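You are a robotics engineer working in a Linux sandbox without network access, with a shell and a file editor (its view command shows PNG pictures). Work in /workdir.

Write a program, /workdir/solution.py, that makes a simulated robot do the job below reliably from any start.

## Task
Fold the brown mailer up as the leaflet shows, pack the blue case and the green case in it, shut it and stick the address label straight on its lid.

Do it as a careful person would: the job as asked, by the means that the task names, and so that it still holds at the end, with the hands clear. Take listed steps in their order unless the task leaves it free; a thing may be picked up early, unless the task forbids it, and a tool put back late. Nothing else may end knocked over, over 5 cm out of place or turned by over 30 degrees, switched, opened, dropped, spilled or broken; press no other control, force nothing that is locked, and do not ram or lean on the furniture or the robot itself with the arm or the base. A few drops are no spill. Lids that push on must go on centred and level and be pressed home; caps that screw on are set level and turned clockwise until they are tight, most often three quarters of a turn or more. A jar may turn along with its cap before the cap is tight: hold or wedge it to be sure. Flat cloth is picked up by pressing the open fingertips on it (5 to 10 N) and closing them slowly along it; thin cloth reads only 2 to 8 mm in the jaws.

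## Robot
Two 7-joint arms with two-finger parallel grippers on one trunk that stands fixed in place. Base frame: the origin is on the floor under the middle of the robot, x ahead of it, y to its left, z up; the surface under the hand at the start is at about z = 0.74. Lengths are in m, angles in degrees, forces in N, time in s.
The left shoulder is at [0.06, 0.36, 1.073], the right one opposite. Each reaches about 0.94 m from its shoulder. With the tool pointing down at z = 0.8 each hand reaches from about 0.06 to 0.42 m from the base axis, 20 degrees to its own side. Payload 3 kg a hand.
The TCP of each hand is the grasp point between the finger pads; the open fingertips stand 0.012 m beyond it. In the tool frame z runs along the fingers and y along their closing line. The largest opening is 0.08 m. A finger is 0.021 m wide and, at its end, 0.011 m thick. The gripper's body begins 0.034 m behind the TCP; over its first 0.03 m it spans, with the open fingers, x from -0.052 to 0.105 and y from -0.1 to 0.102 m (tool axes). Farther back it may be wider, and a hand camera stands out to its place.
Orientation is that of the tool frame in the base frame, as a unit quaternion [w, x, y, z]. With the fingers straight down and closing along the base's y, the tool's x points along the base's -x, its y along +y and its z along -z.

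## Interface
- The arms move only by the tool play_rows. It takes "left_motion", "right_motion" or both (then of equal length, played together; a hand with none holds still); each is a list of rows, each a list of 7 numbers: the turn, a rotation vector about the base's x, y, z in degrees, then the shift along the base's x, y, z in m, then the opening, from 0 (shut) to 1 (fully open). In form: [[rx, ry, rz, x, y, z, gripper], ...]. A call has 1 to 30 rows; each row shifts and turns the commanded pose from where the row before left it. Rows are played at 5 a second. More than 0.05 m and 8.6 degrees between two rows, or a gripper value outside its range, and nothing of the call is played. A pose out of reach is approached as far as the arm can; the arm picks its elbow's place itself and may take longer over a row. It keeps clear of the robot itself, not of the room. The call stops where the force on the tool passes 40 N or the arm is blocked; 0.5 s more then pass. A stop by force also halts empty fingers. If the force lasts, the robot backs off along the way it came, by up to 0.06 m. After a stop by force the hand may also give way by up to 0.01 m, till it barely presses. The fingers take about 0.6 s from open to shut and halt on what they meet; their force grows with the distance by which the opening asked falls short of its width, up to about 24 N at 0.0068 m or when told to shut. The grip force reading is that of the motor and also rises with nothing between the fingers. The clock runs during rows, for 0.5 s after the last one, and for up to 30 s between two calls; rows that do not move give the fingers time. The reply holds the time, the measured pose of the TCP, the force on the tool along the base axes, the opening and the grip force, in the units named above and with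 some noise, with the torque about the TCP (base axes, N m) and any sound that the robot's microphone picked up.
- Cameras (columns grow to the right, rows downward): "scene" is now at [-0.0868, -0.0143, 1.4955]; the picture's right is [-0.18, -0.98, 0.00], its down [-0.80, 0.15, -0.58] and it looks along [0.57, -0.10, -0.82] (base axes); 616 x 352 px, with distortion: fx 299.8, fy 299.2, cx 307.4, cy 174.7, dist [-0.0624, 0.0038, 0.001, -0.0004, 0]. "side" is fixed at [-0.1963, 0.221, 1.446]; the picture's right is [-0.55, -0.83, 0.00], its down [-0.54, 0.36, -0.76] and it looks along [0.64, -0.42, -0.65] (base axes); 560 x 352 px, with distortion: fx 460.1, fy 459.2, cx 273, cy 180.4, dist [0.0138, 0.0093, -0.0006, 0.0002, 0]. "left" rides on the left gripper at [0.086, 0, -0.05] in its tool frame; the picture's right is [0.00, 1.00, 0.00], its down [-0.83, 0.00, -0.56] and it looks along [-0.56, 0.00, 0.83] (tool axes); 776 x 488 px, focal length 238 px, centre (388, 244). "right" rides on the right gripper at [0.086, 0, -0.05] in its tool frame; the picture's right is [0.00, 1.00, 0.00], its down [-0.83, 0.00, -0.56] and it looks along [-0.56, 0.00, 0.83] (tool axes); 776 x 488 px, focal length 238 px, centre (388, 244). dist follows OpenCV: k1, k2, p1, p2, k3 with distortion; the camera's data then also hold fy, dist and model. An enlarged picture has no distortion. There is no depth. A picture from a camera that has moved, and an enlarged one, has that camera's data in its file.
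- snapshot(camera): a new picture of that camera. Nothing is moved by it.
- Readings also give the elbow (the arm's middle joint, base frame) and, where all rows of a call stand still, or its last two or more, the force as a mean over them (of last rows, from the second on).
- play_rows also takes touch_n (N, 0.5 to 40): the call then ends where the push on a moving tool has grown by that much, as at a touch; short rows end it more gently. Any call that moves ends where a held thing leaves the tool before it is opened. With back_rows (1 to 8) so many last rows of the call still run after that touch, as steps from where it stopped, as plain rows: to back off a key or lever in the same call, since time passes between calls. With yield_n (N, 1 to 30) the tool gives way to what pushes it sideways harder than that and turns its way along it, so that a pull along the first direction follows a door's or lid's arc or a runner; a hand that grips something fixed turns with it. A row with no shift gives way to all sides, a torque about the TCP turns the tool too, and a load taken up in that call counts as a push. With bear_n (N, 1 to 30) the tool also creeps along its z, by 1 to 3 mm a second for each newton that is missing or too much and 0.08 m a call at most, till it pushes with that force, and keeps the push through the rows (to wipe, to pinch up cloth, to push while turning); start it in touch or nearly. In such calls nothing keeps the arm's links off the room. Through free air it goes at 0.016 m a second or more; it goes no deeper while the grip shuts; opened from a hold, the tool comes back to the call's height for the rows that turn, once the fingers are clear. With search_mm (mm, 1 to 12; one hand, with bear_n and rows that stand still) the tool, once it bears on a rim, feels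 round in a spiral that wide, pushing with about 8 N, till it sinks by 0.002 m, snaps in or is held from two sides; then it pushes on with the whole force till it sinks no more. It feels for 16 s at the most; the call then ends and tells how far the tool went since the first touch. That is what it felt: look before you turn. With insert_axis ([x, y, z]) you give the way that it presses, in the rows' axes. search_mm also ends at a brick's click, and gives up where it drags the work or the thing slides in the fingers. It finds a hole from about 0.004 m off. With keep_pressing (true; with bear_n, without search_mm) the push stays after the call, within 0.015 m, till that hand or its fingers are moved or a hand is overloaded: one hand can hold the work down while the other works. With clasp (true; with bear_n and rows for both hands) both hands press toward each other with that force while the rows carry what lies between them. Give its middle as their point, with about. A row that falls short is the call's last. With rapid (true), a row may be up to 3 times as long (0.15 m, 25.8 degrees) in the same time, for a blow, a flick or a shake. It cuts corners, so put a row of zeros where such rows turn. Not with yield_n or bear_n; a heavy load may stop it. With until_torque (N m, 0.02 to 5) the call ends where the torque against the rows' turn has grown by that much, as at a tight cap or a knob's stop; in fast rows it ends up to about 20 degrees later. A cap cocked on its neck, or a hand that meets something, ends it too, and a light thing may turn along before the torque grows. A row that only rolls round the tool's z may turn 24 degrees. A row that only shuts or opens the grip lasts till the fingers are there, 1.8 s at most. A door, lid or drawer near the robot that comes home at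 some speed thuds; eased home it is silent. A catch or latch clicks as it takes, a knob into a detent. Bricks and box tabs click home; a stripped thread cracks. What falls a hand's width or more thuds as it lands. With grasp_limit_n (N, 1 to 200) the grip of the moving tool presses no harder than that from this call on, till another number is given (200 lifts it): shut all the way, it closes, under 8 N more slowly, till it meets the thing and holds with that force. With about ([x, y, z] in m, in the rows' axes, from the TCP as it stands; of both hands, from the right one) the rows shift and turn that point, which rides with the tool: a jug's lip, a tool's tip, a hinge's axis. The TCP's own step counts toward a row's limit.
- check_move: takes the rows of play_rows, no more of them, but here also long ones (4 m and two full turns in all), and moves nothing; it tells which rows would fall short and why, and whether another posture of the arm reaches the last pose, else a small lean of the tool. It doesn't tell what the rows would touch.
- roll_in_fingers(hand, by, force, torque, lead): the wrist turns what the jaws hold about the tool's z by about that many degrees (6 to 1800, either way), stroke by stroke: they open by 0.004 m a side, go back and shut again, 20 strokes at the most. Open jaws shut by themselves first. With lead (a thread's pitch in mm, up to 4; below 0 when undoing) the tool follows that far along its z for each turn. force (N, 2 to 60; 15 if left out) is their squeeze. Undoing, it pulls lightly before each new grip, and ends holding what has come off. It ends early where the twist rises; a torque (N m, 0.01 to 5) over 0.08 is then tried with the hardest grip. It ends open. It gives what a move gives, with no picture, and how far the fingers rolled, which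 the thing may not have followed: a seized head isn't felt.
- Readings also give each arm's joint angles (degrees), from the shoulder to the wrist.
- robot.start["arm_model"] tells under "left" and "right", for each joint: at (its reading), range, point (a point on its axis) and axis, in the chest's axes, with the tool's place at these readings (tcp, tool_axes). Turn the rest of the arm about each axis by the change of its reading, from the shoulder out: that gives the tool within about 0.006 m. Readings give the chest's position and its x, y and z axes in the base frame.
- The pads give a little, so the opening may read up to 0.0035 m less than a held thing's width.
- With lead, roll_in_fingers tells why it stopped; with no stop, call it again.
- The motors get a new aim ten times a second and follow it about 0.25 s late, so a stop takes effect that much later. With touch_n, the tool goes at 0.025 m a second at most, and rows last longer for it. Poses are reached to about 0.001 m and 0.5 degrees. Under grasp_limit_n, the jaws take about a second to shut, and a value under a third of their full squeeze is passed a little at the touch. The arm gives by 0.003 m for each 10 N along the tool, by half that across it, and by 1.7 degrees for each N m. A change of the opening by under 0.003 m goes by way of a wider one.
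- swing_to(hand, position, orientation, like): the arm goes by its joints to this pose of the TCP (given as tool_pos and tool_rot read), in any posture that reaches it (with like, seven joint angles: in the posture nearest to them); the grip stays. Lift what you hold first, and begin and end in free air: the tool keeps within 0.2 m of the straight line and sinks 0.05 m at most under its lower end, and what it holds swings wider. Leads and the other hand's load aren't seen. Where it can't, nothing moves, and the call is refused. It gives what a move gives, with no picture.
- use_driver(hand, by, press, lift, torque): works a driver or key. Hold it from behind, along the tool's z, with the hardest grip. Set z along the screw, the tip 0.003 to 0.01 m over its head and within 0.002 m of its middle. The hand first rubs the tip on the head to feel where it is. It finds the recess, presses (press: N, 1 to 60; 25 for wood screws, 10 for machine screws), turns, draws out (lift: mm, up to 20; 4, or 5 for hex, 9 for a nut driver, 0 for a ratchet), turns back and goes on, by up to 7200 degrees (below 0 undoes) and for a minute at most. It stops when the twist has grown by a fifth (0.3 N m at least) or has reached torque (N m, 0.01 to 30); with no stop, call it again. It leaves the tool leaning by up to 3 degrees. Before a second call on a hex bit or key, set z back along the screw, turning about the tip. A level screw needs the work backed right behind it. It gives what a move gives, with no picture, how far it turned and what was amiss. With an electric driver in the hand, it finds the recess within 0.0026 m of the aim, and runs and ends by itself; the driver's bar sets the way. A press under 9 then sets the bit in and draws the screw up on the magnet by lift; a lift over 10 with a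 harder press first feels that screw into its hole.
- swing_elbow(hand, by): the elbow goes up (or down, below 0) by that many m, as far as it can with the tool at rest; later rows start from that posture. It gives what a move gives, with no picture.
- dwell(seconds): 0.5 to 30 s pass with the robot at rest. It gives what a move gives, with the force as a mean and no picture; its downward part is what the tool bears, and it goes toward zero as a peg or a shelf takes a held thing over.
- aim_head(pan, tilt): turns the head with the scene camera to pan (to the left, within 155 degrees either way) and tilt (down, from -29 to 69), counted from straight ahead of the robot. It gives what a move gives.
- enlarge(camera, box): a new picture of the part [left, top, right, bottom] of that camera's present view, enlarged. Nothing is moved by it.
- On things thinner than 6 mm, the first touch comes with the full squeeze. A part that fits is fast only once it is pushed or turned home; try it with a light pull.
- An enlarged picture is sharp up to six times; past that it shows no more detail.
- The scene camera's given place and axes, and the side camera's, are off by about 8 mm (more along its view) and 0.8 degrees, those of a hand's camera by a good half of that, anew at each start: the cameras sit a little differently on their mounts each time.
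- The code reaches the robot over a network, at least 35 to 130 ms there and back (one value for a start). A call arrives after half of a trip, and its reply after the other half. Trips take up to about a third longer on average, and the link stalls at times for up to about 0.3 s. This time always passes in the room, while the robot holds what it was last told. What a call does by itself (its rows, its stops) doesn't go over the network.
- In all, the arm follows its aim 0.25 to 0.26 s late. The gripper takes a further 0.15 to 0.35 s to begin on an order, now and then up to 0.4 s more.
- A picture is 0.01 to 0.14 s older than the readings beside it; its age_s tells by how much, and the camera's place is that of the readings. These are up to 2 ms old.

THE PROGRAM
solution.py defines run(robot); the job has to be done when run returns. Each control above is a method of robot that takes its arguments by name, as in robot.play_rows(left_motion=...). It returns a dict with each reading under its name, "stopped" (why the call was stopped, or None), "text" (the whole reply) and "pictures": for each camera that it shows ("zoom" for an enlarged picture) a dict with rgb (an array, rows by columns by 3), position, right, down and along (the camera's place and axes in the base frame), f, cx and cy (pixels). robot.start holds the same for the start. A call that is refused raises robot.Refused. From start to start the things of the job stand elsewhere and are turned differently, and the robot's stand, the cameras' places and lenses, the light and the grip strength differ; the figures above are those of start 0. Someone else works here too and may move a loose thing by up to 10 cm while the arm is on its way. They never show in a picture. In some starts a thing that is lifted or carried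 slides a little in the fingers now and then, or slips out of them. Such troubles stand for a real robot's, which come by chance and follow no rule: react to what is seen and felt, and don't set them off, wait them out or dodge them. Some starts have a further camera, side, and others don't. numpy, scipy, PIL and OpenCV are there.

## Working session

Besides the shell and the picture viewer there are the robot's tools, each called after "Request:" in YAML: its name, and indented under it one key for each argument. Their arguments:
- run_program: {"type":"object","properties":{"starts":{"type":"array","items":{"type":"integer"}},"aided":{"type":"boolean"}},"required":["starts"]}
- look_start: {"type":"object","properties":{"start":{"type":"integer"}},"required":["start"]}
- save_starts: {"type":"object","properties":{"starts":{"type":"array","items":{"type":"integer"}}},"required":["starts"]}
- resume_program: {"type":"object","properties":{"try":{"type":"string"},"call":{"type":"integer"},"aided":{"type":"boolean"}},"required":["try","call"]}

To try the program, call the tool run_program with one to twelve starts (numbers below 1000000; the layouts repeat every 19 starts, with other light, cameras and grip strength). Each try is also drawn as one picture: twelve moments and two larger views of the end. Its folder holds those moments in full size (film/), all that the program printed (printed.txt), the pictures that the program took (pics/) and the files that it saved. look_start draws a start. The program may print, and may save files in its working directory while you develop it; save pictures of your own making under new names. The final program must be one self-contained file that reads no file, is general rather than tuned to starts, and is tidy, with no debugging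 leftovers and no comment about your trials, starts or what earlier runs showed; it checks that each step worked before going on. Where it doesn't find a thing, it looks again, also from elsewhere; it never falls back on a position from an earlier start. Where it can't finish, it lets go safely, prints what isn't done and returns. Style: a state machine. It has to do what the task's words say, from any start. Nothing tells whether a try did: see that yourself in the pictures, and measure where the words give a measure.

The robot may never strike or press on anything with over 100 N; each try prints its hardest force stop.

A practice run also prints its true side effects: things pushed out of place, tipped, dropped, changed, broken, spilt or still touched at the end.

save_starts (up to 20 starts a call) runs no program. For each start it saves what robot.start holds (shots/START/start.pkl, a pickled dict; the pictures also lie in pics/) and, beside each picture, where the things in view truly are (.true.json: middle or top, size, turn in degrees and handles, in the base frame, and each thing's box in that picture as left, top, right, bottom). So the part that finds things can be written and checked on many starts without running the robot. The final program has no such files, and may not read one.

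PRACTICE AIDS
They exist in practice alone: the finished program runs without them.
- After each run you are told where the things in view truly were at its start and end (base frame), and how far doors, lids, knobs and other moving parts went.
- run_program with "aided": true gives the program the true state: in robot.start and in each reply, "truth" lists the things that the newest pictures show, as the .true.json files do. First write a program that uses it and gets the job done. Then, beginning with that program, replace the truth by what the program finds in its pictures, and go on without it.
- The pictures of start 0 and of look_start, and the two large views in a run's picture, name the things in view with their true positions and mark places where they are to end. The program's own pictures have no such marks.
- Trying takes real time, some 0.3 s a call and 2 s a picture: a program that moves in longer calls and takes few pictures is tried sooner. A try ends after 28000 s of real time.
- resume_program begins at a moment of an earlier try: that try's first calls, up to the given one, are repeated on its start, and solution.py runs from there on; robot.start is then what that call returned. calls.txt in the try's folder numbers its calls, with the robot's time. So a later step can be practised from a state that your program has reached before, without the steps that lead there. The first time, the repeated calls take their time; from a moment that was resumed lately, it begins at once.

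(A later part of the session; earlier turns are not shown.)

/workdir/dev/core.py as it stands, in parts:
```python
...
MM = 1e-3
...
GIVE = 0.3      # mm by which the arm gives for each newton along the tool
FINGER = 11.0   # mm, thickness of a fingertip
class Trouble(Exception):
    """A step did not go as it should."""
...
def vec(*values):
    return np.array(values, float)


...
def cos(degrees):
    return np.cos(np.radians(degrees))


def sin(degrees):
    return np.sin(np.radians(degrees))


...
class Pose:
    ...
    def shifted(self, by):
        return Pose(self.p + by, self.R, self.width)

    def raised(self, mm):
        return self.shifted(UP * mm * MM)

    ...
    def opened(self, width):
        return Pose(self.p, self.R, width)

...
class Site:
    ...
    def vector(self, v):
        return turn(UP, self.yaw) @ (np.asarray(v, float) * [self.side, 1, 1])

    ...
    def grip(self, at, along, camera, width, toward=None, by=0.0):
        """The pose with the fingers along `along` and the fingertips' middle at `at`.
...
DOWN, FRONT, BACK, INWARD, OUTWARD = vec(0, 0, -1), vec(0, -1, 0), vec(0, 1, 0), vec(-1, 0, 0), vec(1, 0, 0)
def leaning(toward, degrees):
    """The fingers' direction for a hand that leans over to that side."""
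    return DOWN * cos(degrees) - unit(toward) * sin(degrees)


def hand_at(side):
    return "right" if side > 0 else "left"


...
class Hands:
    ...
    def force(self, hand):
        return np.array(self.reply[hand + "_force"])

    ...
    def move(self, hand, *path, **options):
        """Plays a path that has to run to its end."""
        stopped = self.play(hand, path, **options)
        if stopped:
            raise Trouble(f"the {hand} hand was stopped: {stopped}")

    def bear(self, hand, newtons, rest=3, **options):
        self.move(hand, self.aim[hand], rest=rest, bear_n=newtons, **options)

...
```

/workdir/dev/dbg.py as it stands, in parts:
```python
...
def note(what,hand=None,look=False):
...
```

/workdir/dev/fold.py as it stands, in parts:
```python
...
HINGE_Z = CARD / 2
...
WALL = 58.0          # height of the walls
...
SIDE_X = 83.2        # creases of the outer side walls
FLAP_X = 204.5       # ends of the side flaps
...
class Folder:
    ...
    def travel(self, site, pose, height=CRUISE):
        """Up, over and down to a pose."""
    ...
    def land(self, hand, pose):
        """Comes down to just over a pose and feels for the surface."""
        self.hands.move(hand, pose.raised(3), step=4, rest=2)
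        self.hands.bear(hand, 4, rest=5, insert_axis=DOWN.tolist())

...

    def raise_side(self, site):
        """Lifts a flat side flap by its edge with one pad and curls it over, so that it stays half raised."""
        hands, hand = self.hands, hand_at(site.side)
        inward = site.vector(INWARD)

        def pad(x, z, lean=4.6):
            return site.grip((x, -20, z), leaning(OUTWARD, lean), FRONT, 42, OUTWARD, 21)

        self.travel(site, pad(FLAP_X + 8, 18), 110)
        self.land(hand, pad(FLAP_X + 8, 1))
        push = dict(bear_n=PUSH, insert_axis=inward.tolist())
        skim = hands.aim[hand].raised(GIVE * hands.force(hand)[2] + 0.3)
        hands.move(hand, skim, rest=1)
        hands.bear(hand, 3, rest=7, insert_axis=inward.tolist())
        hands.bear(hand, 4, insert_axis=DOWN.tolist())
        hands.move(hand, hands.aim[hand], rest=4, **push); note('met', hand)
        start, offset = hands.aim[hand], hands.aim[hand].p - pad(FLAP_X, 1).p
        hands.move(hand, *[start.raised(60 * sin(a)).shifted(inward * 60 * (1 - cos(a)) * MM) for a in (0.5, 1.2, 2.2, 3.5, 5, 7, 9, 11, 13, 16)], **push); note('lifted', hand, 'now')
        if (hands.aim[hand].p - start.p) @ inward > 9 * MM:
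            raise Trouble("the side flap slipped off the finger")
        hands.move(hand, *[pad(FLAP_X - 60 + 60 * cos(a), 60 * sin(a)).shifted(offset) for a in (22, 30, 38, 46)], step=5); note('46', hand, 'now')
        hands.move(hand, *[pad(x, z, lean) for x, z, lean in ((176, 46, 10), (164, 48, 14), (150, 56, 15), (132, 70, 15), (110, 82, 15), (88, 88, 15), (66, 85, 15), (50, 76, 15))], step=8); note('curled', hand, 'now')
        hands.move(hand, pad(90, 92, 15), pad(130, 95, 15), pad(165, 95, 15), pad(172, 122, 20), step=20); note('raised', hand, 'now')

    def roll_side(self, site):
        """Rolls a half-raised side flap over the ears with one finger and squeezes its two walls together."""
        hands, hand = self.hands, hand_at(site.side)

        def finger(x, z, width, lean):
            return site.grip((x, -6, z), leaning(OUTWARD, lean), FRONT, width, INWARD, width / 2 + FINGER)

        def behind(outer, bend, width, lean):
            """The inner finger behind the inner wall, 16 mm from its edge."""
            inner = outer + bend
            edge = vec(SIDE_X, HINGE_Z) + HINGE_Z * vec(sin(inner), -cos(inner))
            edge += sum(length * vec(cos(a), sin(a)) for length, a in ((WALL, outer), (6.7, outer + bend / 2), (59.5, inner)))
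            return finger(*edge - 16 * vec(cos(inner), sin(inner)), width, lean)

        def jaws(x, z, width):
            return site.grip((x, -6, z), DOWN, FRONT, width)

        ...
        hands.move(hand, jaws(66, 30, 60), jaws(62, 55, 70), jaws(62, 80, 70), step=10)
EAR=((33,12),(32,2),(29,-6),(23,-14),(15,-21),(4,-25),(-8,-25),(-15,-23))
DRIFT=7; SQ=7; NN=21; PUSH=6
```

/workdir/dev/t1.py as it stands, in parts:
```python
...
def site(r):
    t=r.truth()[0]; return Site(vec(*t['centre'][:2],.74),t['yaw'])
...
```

```bash
cd /workdir/dev; cat mock.py t.py t7.py t6.py t8.py mk.sh pr.sh m.py mont.py
```

```text
"""Offline mock: blank with plastic creases + two floating compliant hands, robot-like API."""
import numpy as np, mujoco, cv2, ast
from scipy.spatial.transform import Rotation as Rot
A=np.array
def arc(cx,cy,r,a0,a1,n=4): return [(cx+r*np.cos(a),cy+r*np.sin(a)) for a in np.radians(np.linspace(a0,a1,n))]
def rect(x0,x1,y0,y1): return [(x0,y0),(x1,y0),(x1,y1),(x0,y1)]
P={}  # name: parent, pivot, axis, polys, crease length
P['base']=(None,None,None,[rect(-74.5,74.5,-45.6,45.6)]+[[(s*x,y) for x,y in q] for s in(1,-1) for q in(rect(74.5,83.2,11,45.6),rect(74.5,83.2,-45.6,-11),rect(79.5,83.2,-11,11))],0)
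P['fw']=('base',(0,-45.6),(-1,0),[rect(-80,-11,-103.5,-45.6),rect(11,80,-103.5,-45.6),rect(-11,11,-93,-45.6)],160)
P['bw']=('base',(0,45.6),(1,0),[rect(-80,80,45.6,103.6)],160)
P['lid']=('bw',(0,103.6),(1,0),[rect(-72,72,103.6,191.2)],144)
P['tuck']=('lid',(0,191.2),(1,0),[[(-67.5,191.2),(67.5,191.2)]+arc(47.5,222,20,0,90)+arc(-47.5,222,20,90,180)],135)
for s,n in((1,'r'),(-1,'l')):
    m=lambda q:[(s*x,y) for x,y in q]
    ear=[(80,49),(121,49),(121,86),(97,101.5),(80,101.5)]
    P[n+'fe']=('fw',(s*80,-75),(0,-s),[m([(x,-y) for x,y in ear])],52)
    P[n+'be']=('bw',(s*80,75),(0,-s),[m(ear)],52)
    P[n+'ow']=('base',(s*83.2,0),(0,-s),[m(rect(83.2,141.3,-46.5,46.5))],91)
    P[n+'wt']=(n+'ow',(s*141.3,0),(0,-s),[m(rect(141.3,148,-42.5,42.5))],85)
    P[n+'iw']=(n+'wt',(s*148,0),(0,-s),[m([(148,-42.3),(204.5,-39.5),(204.5,39.5),(148,42.3)]),m(rect(204.5,207.5,-9,9))],85)
    P[n+'w']=('lid',(s*72,145),(0,-s),[m([(72,106),(88,111),(103,121),(114,132),(121,143),(121,167),(72,184)])],78)
FULL={'fw':'front wall','bw':'back wall','lid':'lid','tuck':'tuck flap'}
for n,w in(('r','right'),('l','left')): FULL.update({n+'fe':w+' front ear',n+'be':w+' back ear',n+'ow':w+' outer wall',n+'wt':w+' wall top',n+'iw':w+' inner wall',n+'w':w+' lid wing'})
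SETX=[0,14,21,31,40,58,88,113,132,141,147,180,400]; SETY=[0,0,4,10,15.5,27,44.5,59,72,78,83,104,320]
MX=[0,6,12,21,40,88,147,400]; MY=[0,.042,.065,.095,.135,.185,.23,.26]
def vs(v): return ' '.join('%.6f'%x for x in np.ravel(v))
def build(c,yaw,edge,cases):
    meshes=[]
    def mesh(v): meshes.append('<mesh name="m%d" vertex="%s"/>'%(len(meshes),vs(A(v)/1000))); return 'm%d'%(len(meshes)-1)
    def panel(n):
        par,piv,ax,polys,L=P[n]
        s='<body name="%s" %s>'%(n,'pos="%f %f 0.7415" euler="0 0 %f"'%(c[0],c[1],yaw) if par is None else '')
        s+='<joint type="free" damping="0.00002"/>' if par is None else '<joint name="%s" pos="%s" axis="%s" armature="0.00001" damping="%f" range="-170 178"/>'%(n,vs(A([*piv,0])/1000),vs([*ax,0]),L*1e-5)
        for i,q in enumerate(polys): s+='<geom name="%s.%d" type="mesh" mesh="%s" density="150" friction="0.45" rgba=".8 .6 .38 1"/>'%(n,i,mesh([(x,y,z) for x,y in q for z in(-1.5,1.5)]))
        if n=='base': s+='<site name="rslot" pos=".0765 0 0" size=".001"/><site name="lslot" pos="-.0765 0 0" size=".001"/>'
        if n[1:]=='iw': s+='<site name="%s" pos="%f 0 0" size=".001"/>'%(n,.206 if n[0]=='r' else -.206)
        return s+''.join(panel(k) for k in P if P[k][0]==n)+'</body>'
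    def hand(h,y):
        g=lambda n,v,col,mu=.85:'<body gravcomp="1"><geom name="%s.%s" type="mesh" mesh="%s" mass=".001" priority="1" friction="%f .004" condim="4" rgba="%s 1" contype="%d" conaffinity="%d"/></body>'%(h,n,mesh(v),mu,col,2 if h=='left' else 4,5 if h=='left' else 3)
        box=lambda x,y,z:[(a,b,c_) for a in x for b in y for c_ in z]
        s='<body name="%s" pos="0.45 %f 1.02" quat="0 0 1 0" gravcomp="1"><joint type="free"/><inertial pos="0 0 0" mass="3" diaginertia=".03 .03 .03"/>'%(h,y)
        s+=g('body',[(a*t,b*w,z) for t,w,z in((14,98,-34),(20,102,-40),(23,102,-60),(27,100,-85),(27,80,-110)) for a in(1,-1) for b in(1,-1)],'.9 .9 .9',.6)
        s+=g('block',box((-52,-20),(-13,13),(-46,-83)),'.6 .6 .9',.6)
        Rc=Rot.from_euler('y',-34,degrees=True).as_matrix()
        s+=g('cam',A(box((-12.5,12.5),(-12.5,12.5),(-12.5,12.5)))@Rc.T+[95,0,-67],'.9 .3 .3',.6)
        s+=g('stick',[(x,b,z+d) for x,z in((30,-97),(85,-72)) for b in(-6,6) for d in(-5,5)],'.5 .3 .3',.6)
        s+=g('link7',[(x,y_,z) for x,y_ in arc(0,0,45,0,330,12) for z in(-110,-260)],'.8 .8 .8',.6)
        for k in(1,-1):
            s+='<body name="%s%d" gravcomp="1"><joint name="%s%d" type="slide" axis="0 %d 0" range="0 .04" damping="60" armature=".5"/><inertial pos="0 0 0" mass=".05" diaginertia="1e-5 1e-5 1e-5"/>'%(h,k,h,k,k)
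            s+=g('fin%d'%k,[(a*t,k*y_,z) for t,ys,z in((8.75,(1.2,11),12),(10.5,(1.5,25),-23),(10.5,(1.5,26),-36)) for a in(1,-1) for y_ in ys],'.35 .35 .35')
            s+=g('pad%d'%k,box((-8.5,8.5),(0,8*k),(-6,11.2)),'.15 .15 .15')+'</body>'
        return s+'</body>'
    body=panel('base')+hand('left',.25)+hand('right',-.3)
    for i,(x,y,a) in enumerate(cases): body+='<body name="case%d" pos="%f %f .748" euler="0 0 %f"><freejoint/><geom name="case%d." type="box" size=".049 .026 .008" mass=".05" friction=".45" rgba="%s 1"/></body>'%(i,x,y,a,i,('.2 .3 .9','.2 .8 .4')[i])
    ex=''.join('<exclude body1="%s1" body2="%s-1"/>'%(h,h) for h in('left','right'))+'<exclude body1="row" body2="riw"/><exclude body1="low" body2="liw"/>'*0
    eq=''.join('<joint joint1="%s1" joint2="%s-1" solref=".004 1" solimp=".999 .9999 .001"/>'%(h,h) for h in('left','right'))
    eq+=''.join('<connect site1="%siw" site2="%sslot" active="false" solref=".01 1"/>'%(n,n) for n in 'rl')
    return mujoco.MjModel.from_xml_string('''<mujoco><option timestep="0.002" integrator="implicitfast" cone="elliptic" impratio="100"/>
<default><geom solref=".005 1" solimp=".98 .995 .001"/></default><asset>%s</asset><worldbody>
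<geom name="table." type="box" size=".4 .9 .02" pos="%f 0 .72" priority="1" friction=".3" rgba=".55 .62 .66 1"/>%s</worldbody><contact>%s</contact><equality>%s</equality></mujoco>'''%(''.join(meshes),edge+.4,body,ex,eq))
class Mock:
    class Refused(Exception): pass
    def __init__(s,c=(.5,0),yaw=-90,edge=.35,cases=(),law='plateau',seed=0,sets=None,gain=1,dahl=1.):
        s.m=m=build(c,yaw,edge,cases); s.d=d=mujoco.MjData(m); s.rng=np.random.default_rng(seed); s.law=law; s.nc=len(cases)
        s.J=[n for n in P if n!='base']; s.jid=A([m.joint(n).id for n in s.J]); s.qa=m.jnt_qposadr[s.jid]; s.L=A([P[n][4] for n in s.J])/160*gain
        s.peak=np.zeros(len(s.J))+14.; s.rest=np.zeros(len(s.J)); s.latch={'r':False,'l':False}
        for n,v in (sets or {}).items():
            i=s.J.index(n); s.rest[i]=v; s.peak[i]=max(14,np.interp(abs(v),SETY[1:],SETX[1:])); d.qpos[s.qa[i]]=np.radians(v)
        s.dahl=np.sign(s.rest)*dahl; s.th=np.degrees(d.qpos[s.qa])
        s.H={}
        for h in('left','right'):
            b=m.body(h); da=m.jnt_dofadr[b.jntadr[0]]; m.dof_damping[da:da+3]=170; m.dof_damping[da+3:da+6]=2
            f=[m.joint(h+k).id for k in('1','-1')]; d.qpos[m.jnt_qposadr[f]]=.04
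            s.H[h]=dict(b=b.id,da=da,qa=m.jnt_qposadr[b.jntadr[0]],fq=m.jnt_qposadr[f],fd=m.jnt_dofadr[f],g=1.,lim=24.,keep=False,F=np.zeros(3),T=np.zeros(3),gf=0,off=np.zeros(3))
        for h,H in s.H.items(): H['p'],H['R']=s.pose(h); H['ap'],H['aR']=s.pose(h)
        s.frames=[]; s.film=0; s.touch={}; s.sounds=[]; s.hi=np.zeros(len(s.J)); s.view=dict(); s.maxF=0
        s.step(.3); s.start=s.reply(None); s.start['arm_model']=ast.literal_eval(open('/workdir/runs/002_start4/printed.txt').read().split('\n')[1]); s.start['pictures']={}
    def pose(s,h): b=s.H[h]['b']; return s.d.xpos[b].copy(),s.d.xmat[b].reshape(3,3).copy()
    def creases(s):
        th=np.degrees(s.d.qpos[s.qa]); s.hi=np.maximum(s.hi,th)
        s.peak=np.maximum(s.peak,abs(th)); e=s.peak-np.interp(s.peak,SETX,SETY)
        s.rest=np.clip(s.rest,th-e,th+e)
        band=.5+.1*abs(s.rest); s.dahl=np.clip(s.dahl-(th-s.th)/2.5,-1,1); s.th=th
        k=np.interp(s.peak,MX,MY)/(e+2*band)
        s.m.jnt_stiffness[s.jid]=k*s.L*57.3; s.m.qpos_spring[s.qa]=np.radians(s.rest+band*(s.dahl-np.sign(s.rest)))
        for i,n in enumerate('rl'):
            if not s.latch[n] and th[s.J.index(n+'iw')]>50 and np.linalg.norm(s.d.site_xpos[s.m.site(n+'iw').id]-s.d.site_xpos[s.m.site(n+'slot').id])<.003: s.latch[n]=True; s.sounds.append('a click'); s.d.eq_active[2+i]=1
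    def step(s,T,fn=None):
        m,d=s.m,s.d; n=max(1,int(round(T/.008))); e=np.zeros(3); q=np.zeros(4); q2=np.zeros(4)
        for i in range(n):
            if fn: fn((i+1)/n)
            for h,H in s.H.items():
                p,R=s.pose(h); H['ap']+=(H['p']-H['ap'])*.06; mujoco.mju_mat2Quat(q,(H['R']@H['aR'].T).ravel()); mujoco.mju_quat2Vel(e,q,1)
                mujoco.mju_axisAngle2Quat(q2,e/(np.linalg.norm(e)+1e-12),np.linalg.norm(e)*.06); M=np.zeros(9); mujoco.mju_quat2Mat(M,q2); H['aR']=M.reshape(3,3)@H['aR']
                mujoco.mju_mat2Quat(q,(H['aR']@R.T).ravel()); mujoco.mju_quat2Vel(e,q,1)
                F=2600*(H['ap']+H['off']-p); Tq=34*e; d.xfrc_applied[H['b']]=[*F,*Tq]; v=d.qvel[H['da']:H['da']+6]
                H['F']=H['F']*.8+.2*(170*v[:3]-F); H['T']=H['T']*.8+.2*(2*R@v[3:]-Tq)
                w=d.qpos[H['fq']].sum(); H['gf']=np.clip((H['g']*.08-w)*3500,-H['lim'],24); d.qfrc_applied[H['fd']]=H['gf']; m.dof_damping[H['fd']]=300
            s.creases()
            mujoco.mj_step(m,d,4)
            if i%5==0:
                f=np.zeros(6)
                for j in range(d.ncon):
                    a,b=sorted([m.geom(int(g)).name for g in d.contact[j].geom],key=lambda x:not x.startswith(('left','right')))
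                    if a.startswith(('left','right')):
                        mujoco.mj_contactForce(m,d,j,f); k=a[0].upper()+a.split('.')[1][:3]+'-'+(b if b.startswith(('left','right')) else b.split('.')[0]); s.touch[k]=max(s.touch.get(k,0),f[0])
            if s.film and d.time>=s.nextf: s.nextf+=s.film; s.shot()
    def ang(s): return dict(zip(s.J,np.degrees(s.d.qpos[s.qa])))
    def truth(s):
        b=s.m.body('base').id; R=s.d.xmat[b].reshape(3,3)
        T=[dict(name='brown mailer',centre=s.d.xpos[b].tolist(),yaw=np.degrees(np.arctan2(R[1,0],R[0,0])),tilt=np.degrees(np.arccos(min(1,R[2,2]))),exact=True)]
        for i in range(s.nc):
            b=s.m.body('case%d'%i).id; R=s.d.xmat[b].reshape(3,3); T.append(dict(name='case',centre=s.d.xpos[b].tolist(),yaw=np.degrees(np.arctan2(R[1,0],R[0,0]))))
        return T+[dict(name='brown mailer '+FULL[n],now=a) for n,a in s.ang().items()]
    def reply(s,stopped):
        r=dict(clock=round(s.d.time,1),stopped=stopped,text='\n'.join('sound: '+x for x in s.sounds),truth=s.truth(),pictures={}); s.sounds=[]
        r['chest position']=[0,0,1.0723]; r['chest axes']=np.eye(3).tolist()
        for h,H in s.H.items():
            p,R=s.pose(h); q=Rot.from_matrix(R).as_quat()
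            r.update({h+'_tool_pos':p-H['off'],h+'_tool_rot':[q[3],*q[:3]],h+'_force':H['F'].copy(),h+'_ft_torque':H['T'].copy(),h+'_gripper_width':s.d.qpos[H['fq']].sum(),h+'_gripper_force':abs(H['gf']),h+'_joint angles':H.get('q',[-30,0,0,120,0,50,0])})
        return r
    def reset(s,h): H=s.H[h]; H['p'],H['R']=s.pose(h); H['p']=H['p']-H['off']; H['keep']=False
    def play_rows(s,left_motion=None,right_motion=None,touch_n=None,bear_n=None,keep_pressing=False,grasp_limit_n=None,rapid=False,insert_axis=None):
        rows={h:A(v,float) for h,v in(('left',left_motion),('right',right_motion)) if v is not None}; N=len(next(iter(rows.values()))); assert N<=30; stop=None
        for h,v in rows.items():
            assert (np.linalg.norm(v[:,:3],axis=1)<=8.6).all() and (np.linalg.norm(v[:,3:6],axis=1)<=.05).all() and (v[:,6]>=0).all() and (v[:,6]<=1).all()
            if s.H[h]['keep']: s.reset(h)
            if grasp_limit_n: s.H[h]['lim']=min(24,grasp_limit_n)
        F0={h:s.H[h]['F'].copy() for h in rows}
        for i in range(N):
            T=max(.2,max(np.linalg.norm(v[i,3:6]) for v in rows.values())/.025) if touch_n else .2
            for h,v in rows.items():
                if not v[i,:6].any() and abs(v[i,6]-s.H[h]['g'])>.04: T=max(T,.9)
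            n=int(round(T/.04))
            for k in range(n):
                for h,v in rows.items():
                    H=s.H[h]; H['p']=H['p']+v[i,3:6]/n; H['R']=Rot.from_rotvec(v[i,:3]/n,degrees=True).as_matrix()@H['R']; H['g']=v[i,6]
                    if bear_n: z=H['R'][:,2] if insert_axis is None else A(insert_axis); H['p']=H['p']+z*(.016 if -H['F']@z<.4 and not v[i,:6].any() else np.clip((bear_n+H['F']@z)*.001,-.02,.02))*.04
                    if touch_n and np.linalg.norm(H['F']-F0[h])>touch_n: stop='touch'
                for H in s.H.values():
                    s.maxF=max(s.maxF,np.linalg.norm(H['F']))
                    if np.linalg.norm(H['F'])>40: stop='force'
                if stop: break
                s.step(.04)
            if stop: break
        if stop:
            for h in s.H:
                if stop=='force' or not s.H[h]['keep']: s.reset(h)
        s.step(.5); r=s.reply(stop)
        if bear_n:
            for h in rows:
                if keep_pressing: s.H[h]['keep']=True
        return r
    def dwell(s,seconds): s.step(seconds); return s.reply(None)
    def swing_to(s,hand,position,orientation,like=None):
        H=s.H[hand]; H['q']=like; s.d.qpos[H['qa']:H['qa']+7]=[*position,*orientation]; mujoco.mj_forward(s.m,s.d); H['p'],H['R']=s.pose(hand); H['ap'],H['aR']=s.pose(hand); H['keep']=False; s.step(.1); return s.reply(None)
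    def snapshot(s,camera): return dict(truth=s.truth(),pictures={},text='',stopped=None)
    enlarge=lambda s,camera,box:s.snapshot(camera)
    def log(s,t=''):
        a=s.ang(); T=s.truth()[0]
        print('%-10s t=%.0f'%(t,s.d.time),' '.join('%s=%.0f%s'%(n,a[n],'(%.0f)'%h if h>a[n]+6 else '') for n,h in zip(s.J,s.hi) if abs(a[n])>1.5 or h>8),'| at %.1f %.1f z%.1f yaw%.1f tilt%.0f'%(*(A(T['centre'])*1000-[500,0,741.5]),T['yaw']+90,T['tilt']),'latch' *sum(s.latch.values()),'|',' '.join('%s:%.0f'%kv for kv in s.touch.items() if kv[1]>.15))
        s.touch={}; s.hi=np.degrees(s.d.qpos[s.qa])
    def roll(s,dt,**view): s.film=dt; s.nextf=s.d.time; s.view=view
    def shot(s,**kw):
        v=dict(az=-25,el=25,at=(.52,0,.81),size=.42,W=300,Hh=230); v.update(s.view); v.update(kw); W,Hh=v['W'],v['Hh']
        az,el=np.radians([v['az'],v['el']]); f=A([np.cos(el)*np.cos(az),-np.cos(el)*np.sin(az),-np.sin(el)]); r=np.cross(f,[0,0,1]); r/=np.linalg.norm(r); dn=np.cross(f,r); D=1.5
        u,w=np.meshgrid((np.arange(W)-W/2)/W*v['size']/D,(np.arange(Hh)-Hh/2)/W*v['size']/D); V=(f+u[...,None]*r+w[...,None]*dn).reshape(-1,3); V/=np.linalg.norm(V,axis=1)[:,None]
        g=np.zeros(len(V),np.int32); dist=np.zeros(len(V)); nr=np.zeros(len(V)*3)
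        mujoco.mj_multiRay(s.m,s.d,A(v['at'])-D*f,V.ravel(),None,1,-1,g,dist,nr,len(V),5)
        sh=.45+.55*abs(nr.reshape(-1,3)@A([-.5,.3,.81])); im=(s.m.geom_rgba[g,2::-1]*sh[:,None]*255*(g>=0)[:,None]).reshape(Hh,W,3); bid=s.m.geom_bodyid[g].reshape(Hh,W)
        im[1:][bid[1:]!=bid[:-1]]*=.4; im[:,1:][bid[:,1:]!=bid[:,:-1]]*=.4; im=im.astype('u1').copy(); cv2.putText(im,'%.1f'%s.d.time,(2,12),0,.45,(0,255,255),1); s.frames.append(im)
    def save(s,cols=5,path='/tmp/m.png'):
        F=s.frames+[s.frames[0]*0]*(-len(s.frames)%cols); cv2.imwrite(path,np.vstack([np.hstack(F[i:i+cols]) for i in range(0,len(F),cols)]))
if __name__=='__main__':
    import time
    t=time.time(); r=Mock(sets=dict(fw=80,bw=80,rfe=90,rbe=90,riw=20)); r.step(1); print(time.time()-t); r.log(); t=time.time(); r.shot(size=.8); r.shot(az=60); print(time.time()-t); r.save(2)
"""harness: exec library + mock; call setup(...)"""
import sys; sys.path.insert(0,'/workdir/dev')
from mock import Mock
exec(''.join(open('/workdir/dev/'+f).read() for f in('core.py','kin.py','fold.py','dbg.py')))
QUIET=[False]
def note(what,hand=None,look=False):
    if look and not QUIET[0]: D.H.robot.log(what)
def setup(err=(0,0,0),zerr=0,**kw):
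    r=Mock(c=(.5,0),yaw=-90,edge=.2,**kw); D.T={}; D.H=Hands(r); D.F=Folder(D.H); D.err=err; D.zerr=zerr; return r,D.H,D.F
def here(side=1):
    S=locate(); return Site(S.point((D.err[0],D.err[1],D.zerr)),S.yaw+D.err[2],side)
def par(f,jobs):
    import multiprocessing as mp,io,contextlib
    global _w
    def _w(j):
        o=io.StringIO()
        with contextlib.redirect_stdout(o):
            try: f(*j)
            except Trouble as e: print('TROUBLE',e); D.H.robot.log('x')
        return '%s %s'%(j,o.getvalue())
    with mp.Pool(2) as p:
        for s in p.imap(_w,jobs): print(s,end='',flush=True)
exec(open('/workdir/dev/t.py').read())
import re
def f(err,film=False):
    r,H,F=setup(err,sets=dict(fw=80,bw=74,lid=11,rfe=87,lfe=87,rbe=88,lbe=88,tuck=-13)); QUIET[0]=not film
    F.hold_flap(here(-1)); r.touch={}; r.hi[:]=0
    log=r.log
    def short(t):
        import io,contextlib; o=io.StringIO()
        with contextlib.redirect_stdout(o): log(t)
        print(re.sub(r' (tuck|lid|[lr][fb]e|fw|bw)=\S+','',o.getvalue()),end='')
    r.log=short
    if film: r.roll(.6,az=0,el=0,size=.3,at=(.5,-.12,.83)); r.nextf+=13
    try: F.raise_side(here()); F.roll_side(here()); r.log('end')
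    finally:
        if r.frames: r.frames=r.frames[:24]; r.save(6)
par(f,eval(sys.argv[1]))
exec(open('/workdir/dev/t.py').read())
def f(err,dahl,end):
    r,H,F=setup(err,sets=dict(fw=82,bw=76,lid=11,rfe=-6,lfe=-6,tuck=-13),dahl=dahl); QUIET[0]=True
    F.hold_flap(here(-1)); r.touch={}; r.hi[:]=0; F.fold_ear(here(),end); r.log('')
par(f,[(e,d,end) for end in(-1,1) for e,d in(((0,0,0),1),((3,3,0),-1),((-3,3,0),1),((3,-3,0),1),((-3,-3,0),-1))])
exec(open('/workdir/dev/t.py').read())
def f(a,err,z):
    r,H,F=setup(err,z,sets={'fw':a}); QUIET[0]=True
    F.take_flap(here(),FRONT_WALL,OUTWARD)
    r.log('w%.1f F%s'%(H.width('right'),H.force('right')))
par(f,[(a,e,z) for a in(19,22,30) for e,z in(((0,3,0),1),((0,-3,0),1))])
#!/bin/bash
cd /workdir/dev; cat core.py kin.py fold.py dbg.py "$@" > ../solution.py
python /workdir/dev/stub.py
#!/bin/bash
d=$(ls -d /workdir/runs/${1:-*}* | tail -1); grep -v '^travel' $d/printed.txt | cut -c1-${2:-215}
import sys,runpy; sys.path.insert(0,'/workdir/dev')
from mock import Mock
kw=eval('dict(%s)'%(sys.argv[1] if len(sys.argv)>1 else '')); film=kw.pop('film',None)
r=Mock(**kw)
if film: t0=film.pop('t0',0); r.roll(film.pop('dt'),**film); r.nextf=t0
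runpy.run_path('/workdir/solution.py')['run'](r); r.log('end'); print('maxF',r.maxF)
if r.frames: r.save(6)
import sys,glob,os,cv2,numpy as np
# usage: mont.py rundir [cols] [scale] [first:last] [pattern]
d=sys.argv[1]
if not os.path.isdir(d): d=sorted(glob.glob('/workdir/runs/'+('*' if d=='last' else d+'*')),key=lambda p:(int(os.path.basename(p).split('_')[0])))[-1]
cols=int(sys.argv[2]) if len(sys.argv)>2 else 3
sc=float(sys.argv[3]) if len(sys.argv)>3 else 1
fs=sorted([f for f in glob.glob(d+'/pics/*'+(sys.argv[5] if len(sys.argv)>5 else '')+'*.png') if not os.path.basename(f).startswith('000_')],key=lambda f:int(os.path.basename(f).split('_')[0]))
if len(sys.argv)>4: fs=eval('fs[%s]'%sys.argv[4]) if ':' in sys.argv[4] else [fs[int(i)] for i in sys.argv[4].split(',') if i]
w,h=int(616*sc),int(370*sc)
W=np.zeros((h*((len(fs)+cols-1)//cols),w*cols,3),np.uint8)
for j,f in enumerate(fs):
    i=cv2.imread(f); k=min(w/i.shape[1],h/i.shape[0]); i=cv2.resize(i,None,fx=k,fy=k,interpolation=cv2.INTER_AREA if k<1 else cv2.INTER_CUBIC)[:h,:w]
    i=np.clip(255*(i/max(60,np.percentile(i,99)))**0.8,0,255).astype(np.uint8)
    cv2.putText(i,os.path.basename(f)[:-4],(3,14),0,0.5,(0,255,255),1)
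    W[(j//cols)*h:(j//cols)*h+i.shape[0],(j%cols)*w:(j%cols)*w+i.shape[1]]=i
cv2.imwrite('/tmp/m.png',W); print(d,len(fs))
```

View /workdir/start0/pics/000_scene.png

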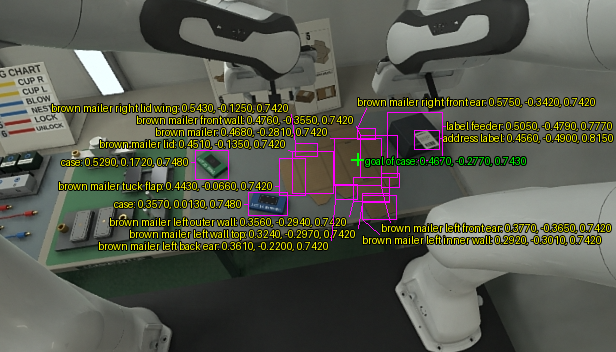

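```bash
cd /workdir/dev; python - <<'E'
import re
s=open('fold.py').read()
a=s.index('    def raise_side'); b=s.index('EAR=((33')
new='''    def raise_side(self, site):
        """Stands the end of a flat side flap up by its edge with one pad, so that it stays half raised."""
        hands, hand = self.hands, hand_at(site.side)
        inward = site.vector(INWARD)

        def pad(x, z):
            return site.grip((x, -20, z), leaning(OUTWARD, 4.6), FRONT, 42, OUTWARD, 21)

        self.travel(site, pad(FLAP_X + 8, 18), 110)
        self.land(hand, pad(FLAP_X + 8, 1))
        push = dict(bear_n=PUSH, insert_axis=inward.tolist())
        skim = hands.aim[hand].raised(GIVE * hands.force(hand)[2] + 0.3)
        hands.move(hand, skim, rest=1)
        hands.bear(hand, 3, rest=7, insert_axis=inward.tolist())
        hands.bear(hand, 4, insert_axis=DOWN.tolist())
        hands.move(hand, hands.aim[hand], rest=4, **push); note('met', hand)
        start = hands.aim[hand]

        def arc(angle, radius=60):
            return start.raised(radius * sin(angle)).shifted(inward * (60 - radius * cos(angle)) * MM)

        hands.move(hand, *[arc(angle) for angle in (0.5, 1.2, 2.2, 3.5, 5, 7, 9, 11, 13, 16)], **push); note('lifted', hand, 'now')
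        if (hands.aim[hand].p - start.p) @ inward > 9 * MM:
            raise Trouble("the side flap slipped off the finger")
        hands.move(hand, *[arc(*stage) for stage in ((22, 60), (30, 59.5), (38, 59), (46, 58), (54, 56.5), (62, 55))], step=5); note('62', hand, 'now')
        hands.move(hand, *[arc(*stage) for stage in ((72, 52), (84, 48), (98, 46))], step=7); note('98', hand, 'now')
        hands.move(hand, arc(75, 48), arc(55, 58), arc(55, 58).raised(25), step=20); note('raised', hand, 'now')

    def roll_side(self, site):
        """Rolls a half-raised side flap over the ears with one finger and squeezes its two walls together."""
        hands, hand = self.hands, hand_at(site.side)

        def finger(x, z, width, lean):
            return site.grip((x, -6, z), leaning(OUTWARD, lean), FRONT, width, INWARD, width / 2 + FINGER)

        def behind(outer, bend, width, lean):
            """The inner finger behind the inner wall, 16 mm from its edge."""
            inner = outer + bend
            edge = vec(SIDE_X, HINGE_Z) + HINGE_Z * vec(sin(inner), -cos(inner))
            edge += sum(length * vec(cos(a), sin(a)) for length, a in ((WALL, outer), (6.7, outer + bend / 2), (59.5, inner)))
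            return finger(*edge - 16 * vec(cos(inner), sin(inner)), width, lean)

        def jaws(x, z, width):
            return site.grip((x, -6, z), DOWN, FRONT, width)

        hands.move(hand, finger(212, 75, 0, 22), finger(212, 20, 0, 22), step=25)
        hands.move(hand, *[finger(x, z, 0, 22) for x, z in ((196, 20), (186, 26), (176, 33), (166, 40))], step=8); note('behind', hand, 'now')
        hands.move(hand, *[behind(*stage) for stage in ((6, 66, 0, 22), (18, 66, 0, 22), (30, 66, 0, 22), (40, 68, 20, 25), (52, 72, 50, 25), (65, 78, 74, 26))], step=12); note('up', hand, 'now')
        hands.move(hand, *[behind(*stage) for stage in ((75, 82, 76, 27), (82, 86, 74, 28), (85, 89, 64, 28), (87, 92, 55, 27), (88, 95, 50, 25))], step=7); note('flat', hand, 'now')
        hands.move(hand, *[finger(x, z, w, lean) for x, z, w, lean in ((33, 50, 46, 19), (33, 40, 44, 12), (32, 30, 44, 5), (32, 23, 44, 0))], step=5); note('down', hand, 'now')
        hands.move(hand, *[jaws(x, 21, width) for x, width in ((68, 38), (72, 31), (75, 24), (78, 17), (79, 13))], rest=2); note('near', hand, 'now')
        hands.bear(hand, 8, rest=5); note('seated', hand, 'now')
        hands.move(hand, hands.aim[hand].opened(0), rest=1); note('shut', hand, 'now')
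        hands.move(hand, hands.aim[hand].opened(30), jaws(76, 23, 36), rest=1); note('opened', hand, 'now')
        hands.move(hand, jaws(66, 30, 60), jaws(62, 55, 70), jaws(62, 80, 70), step=10)
'''
open('fold.py','w').write(s[:a]+new+s[b:])
E
sed -i 's/r.nextf+=13/r.nextf+=float(sys.argv[2]) if len(sys.argv)>2 else 13/' t7.py
time python t7.py "[((0,0,0),True),((3,3,0),),((-3,-3,0),),((3,-3,0),)]" 13
```

```text
((0, 0, 0), True) lifted     t=23 rwt=7 riw=8 | at -0.0 0.3 z0.1 yaw-0.0 tilt0  | Lfin-lwt:12 Rfin-table:3 Rpad-riw:3
62         t=26 rwt=4(14) riw=62 | at -0.2 0.5 z0.1 yaw-0.1 tilt0  | Rpad-riw:5 Lfin-lwt:15 Rfin-riw:9
98         t=28 rwt=28 riw=76(96) | at -1.4 2.3 z0.0 yaw-0.5 tilt0  | Rfin-riw:10 Rpad-riw:21 Lfin-lwt:38
raised     t=29 rwt=8(28) riw=48(76) | at -1.2 2.2 z0.0 yaw-0.4 tilt0  | Rpad-riw:10 Lfin-lwt:11
behind     t=33 row=3 rwt=16 riw=55 | at -1.3 2.0 z0.0 yaw-0.4 tilt0  | Lfin-lwt:11 Rfin-riw:0
up         t=36 row=62 rwt=23 riw=61 | at -1.2 1.9 z0.8 yaw-0.4 tilt1  | Rfin-riw:1 Lfin-lwt:11
flat       t=38 row=78 rwt=36 riw=73 | at -1.2 1.9 z0.0 yaw-0.4 tilt0  | Rfin-riw:1 Lfin-lwt:11 Rpad-riw:0 Rpad-row:0
down       t=40 row=87 rwt=57 riw=83 | at -1.2 1.9 z0.0 yaw-0.4 tilt0  | Rpad-row:3 Rpad-riw:1 Lfin-lwt:11
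near       t=42 row=89 rwt=63 riw=110 | at -1.2 2.1 z0.0 yaw-0.4 tilt0  | Rpad-row:9 Rfin-riw:9 Rpad-riw:2 Lfin-lwt:11
seated     t=44 row=89 rwt=66 riw=108 | at -1.2 2.0 z0.1 yaw-0.4 tilt0  | Rpad-row:1 Rpad-riw:1 Lfin-lwt:11 Rbod-rwt:1
shut       t=45 row=90 rwt=66 riw=114 | at -1.2 2.2 z0.0 yaw-0.4 tilt0 latch | Rpad-row:14 Rbod-rwt:6 Rpad-riw:11 Lfin-lwt:11
opened     t=47 row=89 rwt=69 riw=110 | at -1.2 2.1 z0.0 yaw-0.4 tilt0 latch | Rbod-rwt:3 Rpad-riw:0 Lfin-lwt:11
end        t=49 row=89 rwt=69 riw=110 | at -1.2 2.0 z0.0 yaw-0.4 tilt0 latch | Lfin-lwt:11
((3, 3, 0),) end        t=49 row=89 rwt=71 riw=108 lwt=2 | at -0.0 1.8 z0.1 yaw0.1 tilt0 latch | Lfin-lwt:15 Rfin-table:3 Rpad-riw:12 Rfin-riw:36 Lfin-low:8 Rpad-row:13 Rbod-rwt:6
((-3, -3, 0),) end        t=49 row=90 rwt=68 riw=111 lwt=-2 liw=2 | at -2.0 1.0 z0.0 yaw-0.4 tilt0 latch | Lfin-lwt:4 Lfin-liw:17 Rfin-table:3 Rpad-riw:27 Rfin-riw:14 Rfin-rfe:1 Rpad-row:16
((3, -3, 0),) end        t=49 row=89 rwt=70 riw=109 lwt=2 | at -1.6 1.6 z0.0 yaw-0.2 tilt0 latch | Lfin-lwt:16 Rfin-table:3 Rpad-riw:26 Rfin-riw:18 Lfin-low:9 Rpad-row:13 Rbod-rwt:8
real	1m3.487s
user	1m53.806s
sys	0m0.382s
```

```bash
cd /workdir/dev; python - <<'E'
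s=open('fold.py').read()
s=s.replace("((22, 60), (30, 59.5), (38, 59), (46, 58), (54, 56.5), (62, 55))], step=5); note('62', hand, 'now')","((22, 60), (30, 59.5), (38, 59), (46, 58.5), (54, 58), (62, 58), (72, 57.5), (86, 57))], step=6); note('86', hand, 'now')")
s=s.replace("""        hands.move(hand, *[arc(*stage) for stage in ((72, 52), (84, 48), (98, 46))], step=7); note('98', hand, 'now')
        hands.move(hand, arc(75, 48), arc(55, 58), arc(55, 58).raised(25), step=20)""","""        hands.move(hand, arc(70, 62), arc(55, 70), arc(55, 70).raised(15), step=20)""")
s=s.replace("""        hands.move(hand, finger(212, 75, 0, 22), finger(212, 20, 0, 22), step=25)
        hands.move(hand, *[finger(x, z, 0, 22) for x, z in ((196, 20), (186, 26), (176, 33), (166, 40))], step=8)""","""        hands.move(hand, finger(214, 75, 0, 17), finger(214, 25, 0, 17), step=25)
        hands.move(hand, *[finger(x, z, 0, 17) for x, z in ((212, 13), (199, 13), (193, 19), (186, 27), (177, 34), (166, 40))], step=8)""")
open('fold.py','w').write(s)
E
time python t7.py "[((0,0,0),True),((3,3,0),),((-3,-3,0),),((3,-3,0),)]" 23
```

```text
((0, 0, 0), True) lifted     t=23 rwt=7 riw=8 | at -0.0 0.3 z0.1 yaw-0.0 tilt0  | Lfin-lwt:12 Rfin-table:3 Rpad-riw:3
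86         t=27 rwt=15 riw=76 | at -0.0 0.5 z0.1 yaw-0.0 tilt0  | Rpad-riw:5 Lfin-lwt:11 Rfin-riw:5
raised     t=28 rwt=0(16) riw=33(76) | at -0.0 0.5 z0.1 yaw-0.0 tilt0  | Rfin-riw:4 Lfin-lwt:12
behind     t=33 rwt=19 riw=55 | at -0.0 0.5 z0.1 yaw-0.0 tilt0  | Lfin-lwt:12 Rfin-riw:3
up         t=35 row=70 rwt=20 riw=53 | at -0.1 0.5 z0.1 yaw-0.0 tilt0  | Rfin-riw:1 Lfin-lwt:11
flat       t=37 row=90 rwt=41 riw=60 | at -0.1 0.5 z0.0 yaw-0.0 tilt0  | Rfin-riw:1 Lfin-lwt:11 Rpad-riw:1
down       t=40 row=88 rwt=68 riw=71 | at -0.1 0.5 z0.0 yaw-0.0 tilt0  | Rpad-riw:1 Lfin-lwt:11 Rpad-row:2
near       t=41 row=89 rwt=68 riw=105 | at -0.1 0.5 z0.0 yaw-0.0 tilt0  | Rpad-row:5 Rpad-riw:2 Lfin-lwt:11
seated     t=43 row=89 rwt=69 riw=105 | at -0.1 0.5 z0.0 yaw-0.0 tilt0  | Rpad-row:1 Rpad-riw:2 Lfin-lwt:11
shut       t=45 row=90 rwt=66 riw=114 | at -0.1 0.6 z-0.0 yaw-0.0 tilt0 latch | Rpad-row:14 Rpad-riw:11 Lfin-lwt:11
opened     t=47 row=89 rwt=69 riw=110 | at -0.1 0.6 z0.1 yaw-0.1 tilt0 latch | Rpad-riw:0 Lfin-lwt:12
end        t=49 row=89 rwt=69 riw=110 | at -0.1 0.6 z0.1 yaw-0.1 tilt0 latch | Lfin-lwt:12
((3, 3, 0),) end        t=49 row=89 rwt=72 riw=107 | at 0.0 0.6 z0.0 yaw0.0 tilt0 latch | Lfin-lwt:12 Rfin-table:3 Rpad-riw:12 Rfin-riw:13 Rpad-row:13 Rbod-rwt:11
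((-3, -3, 0),) end        t=49 row=90 rwt=68 riw=111 lwt=-2 liw=2 | at 0.1 1.8 z0.0 yaw0.0 tilt0 latch | Lfin-lwt:2 Lfin-liw:10 Rfin-table:3 Rpad-riw:10 Rfin-riw:7 Rpad-row:15
((3, -3, 0),) end        t=49 row=89 rwt=72 riw=107 | at -0.2 0.4 z0.0 yaw-0.1 tilt0 latch | Lfin-lwt:15 Rfin-table:3 Rpad-riw:11 Rfin-riw:7 Rpad-row:13 Rbod-rwt:10
real	1m1.548s
user	1m56.640s
sys	0m0.343s
```

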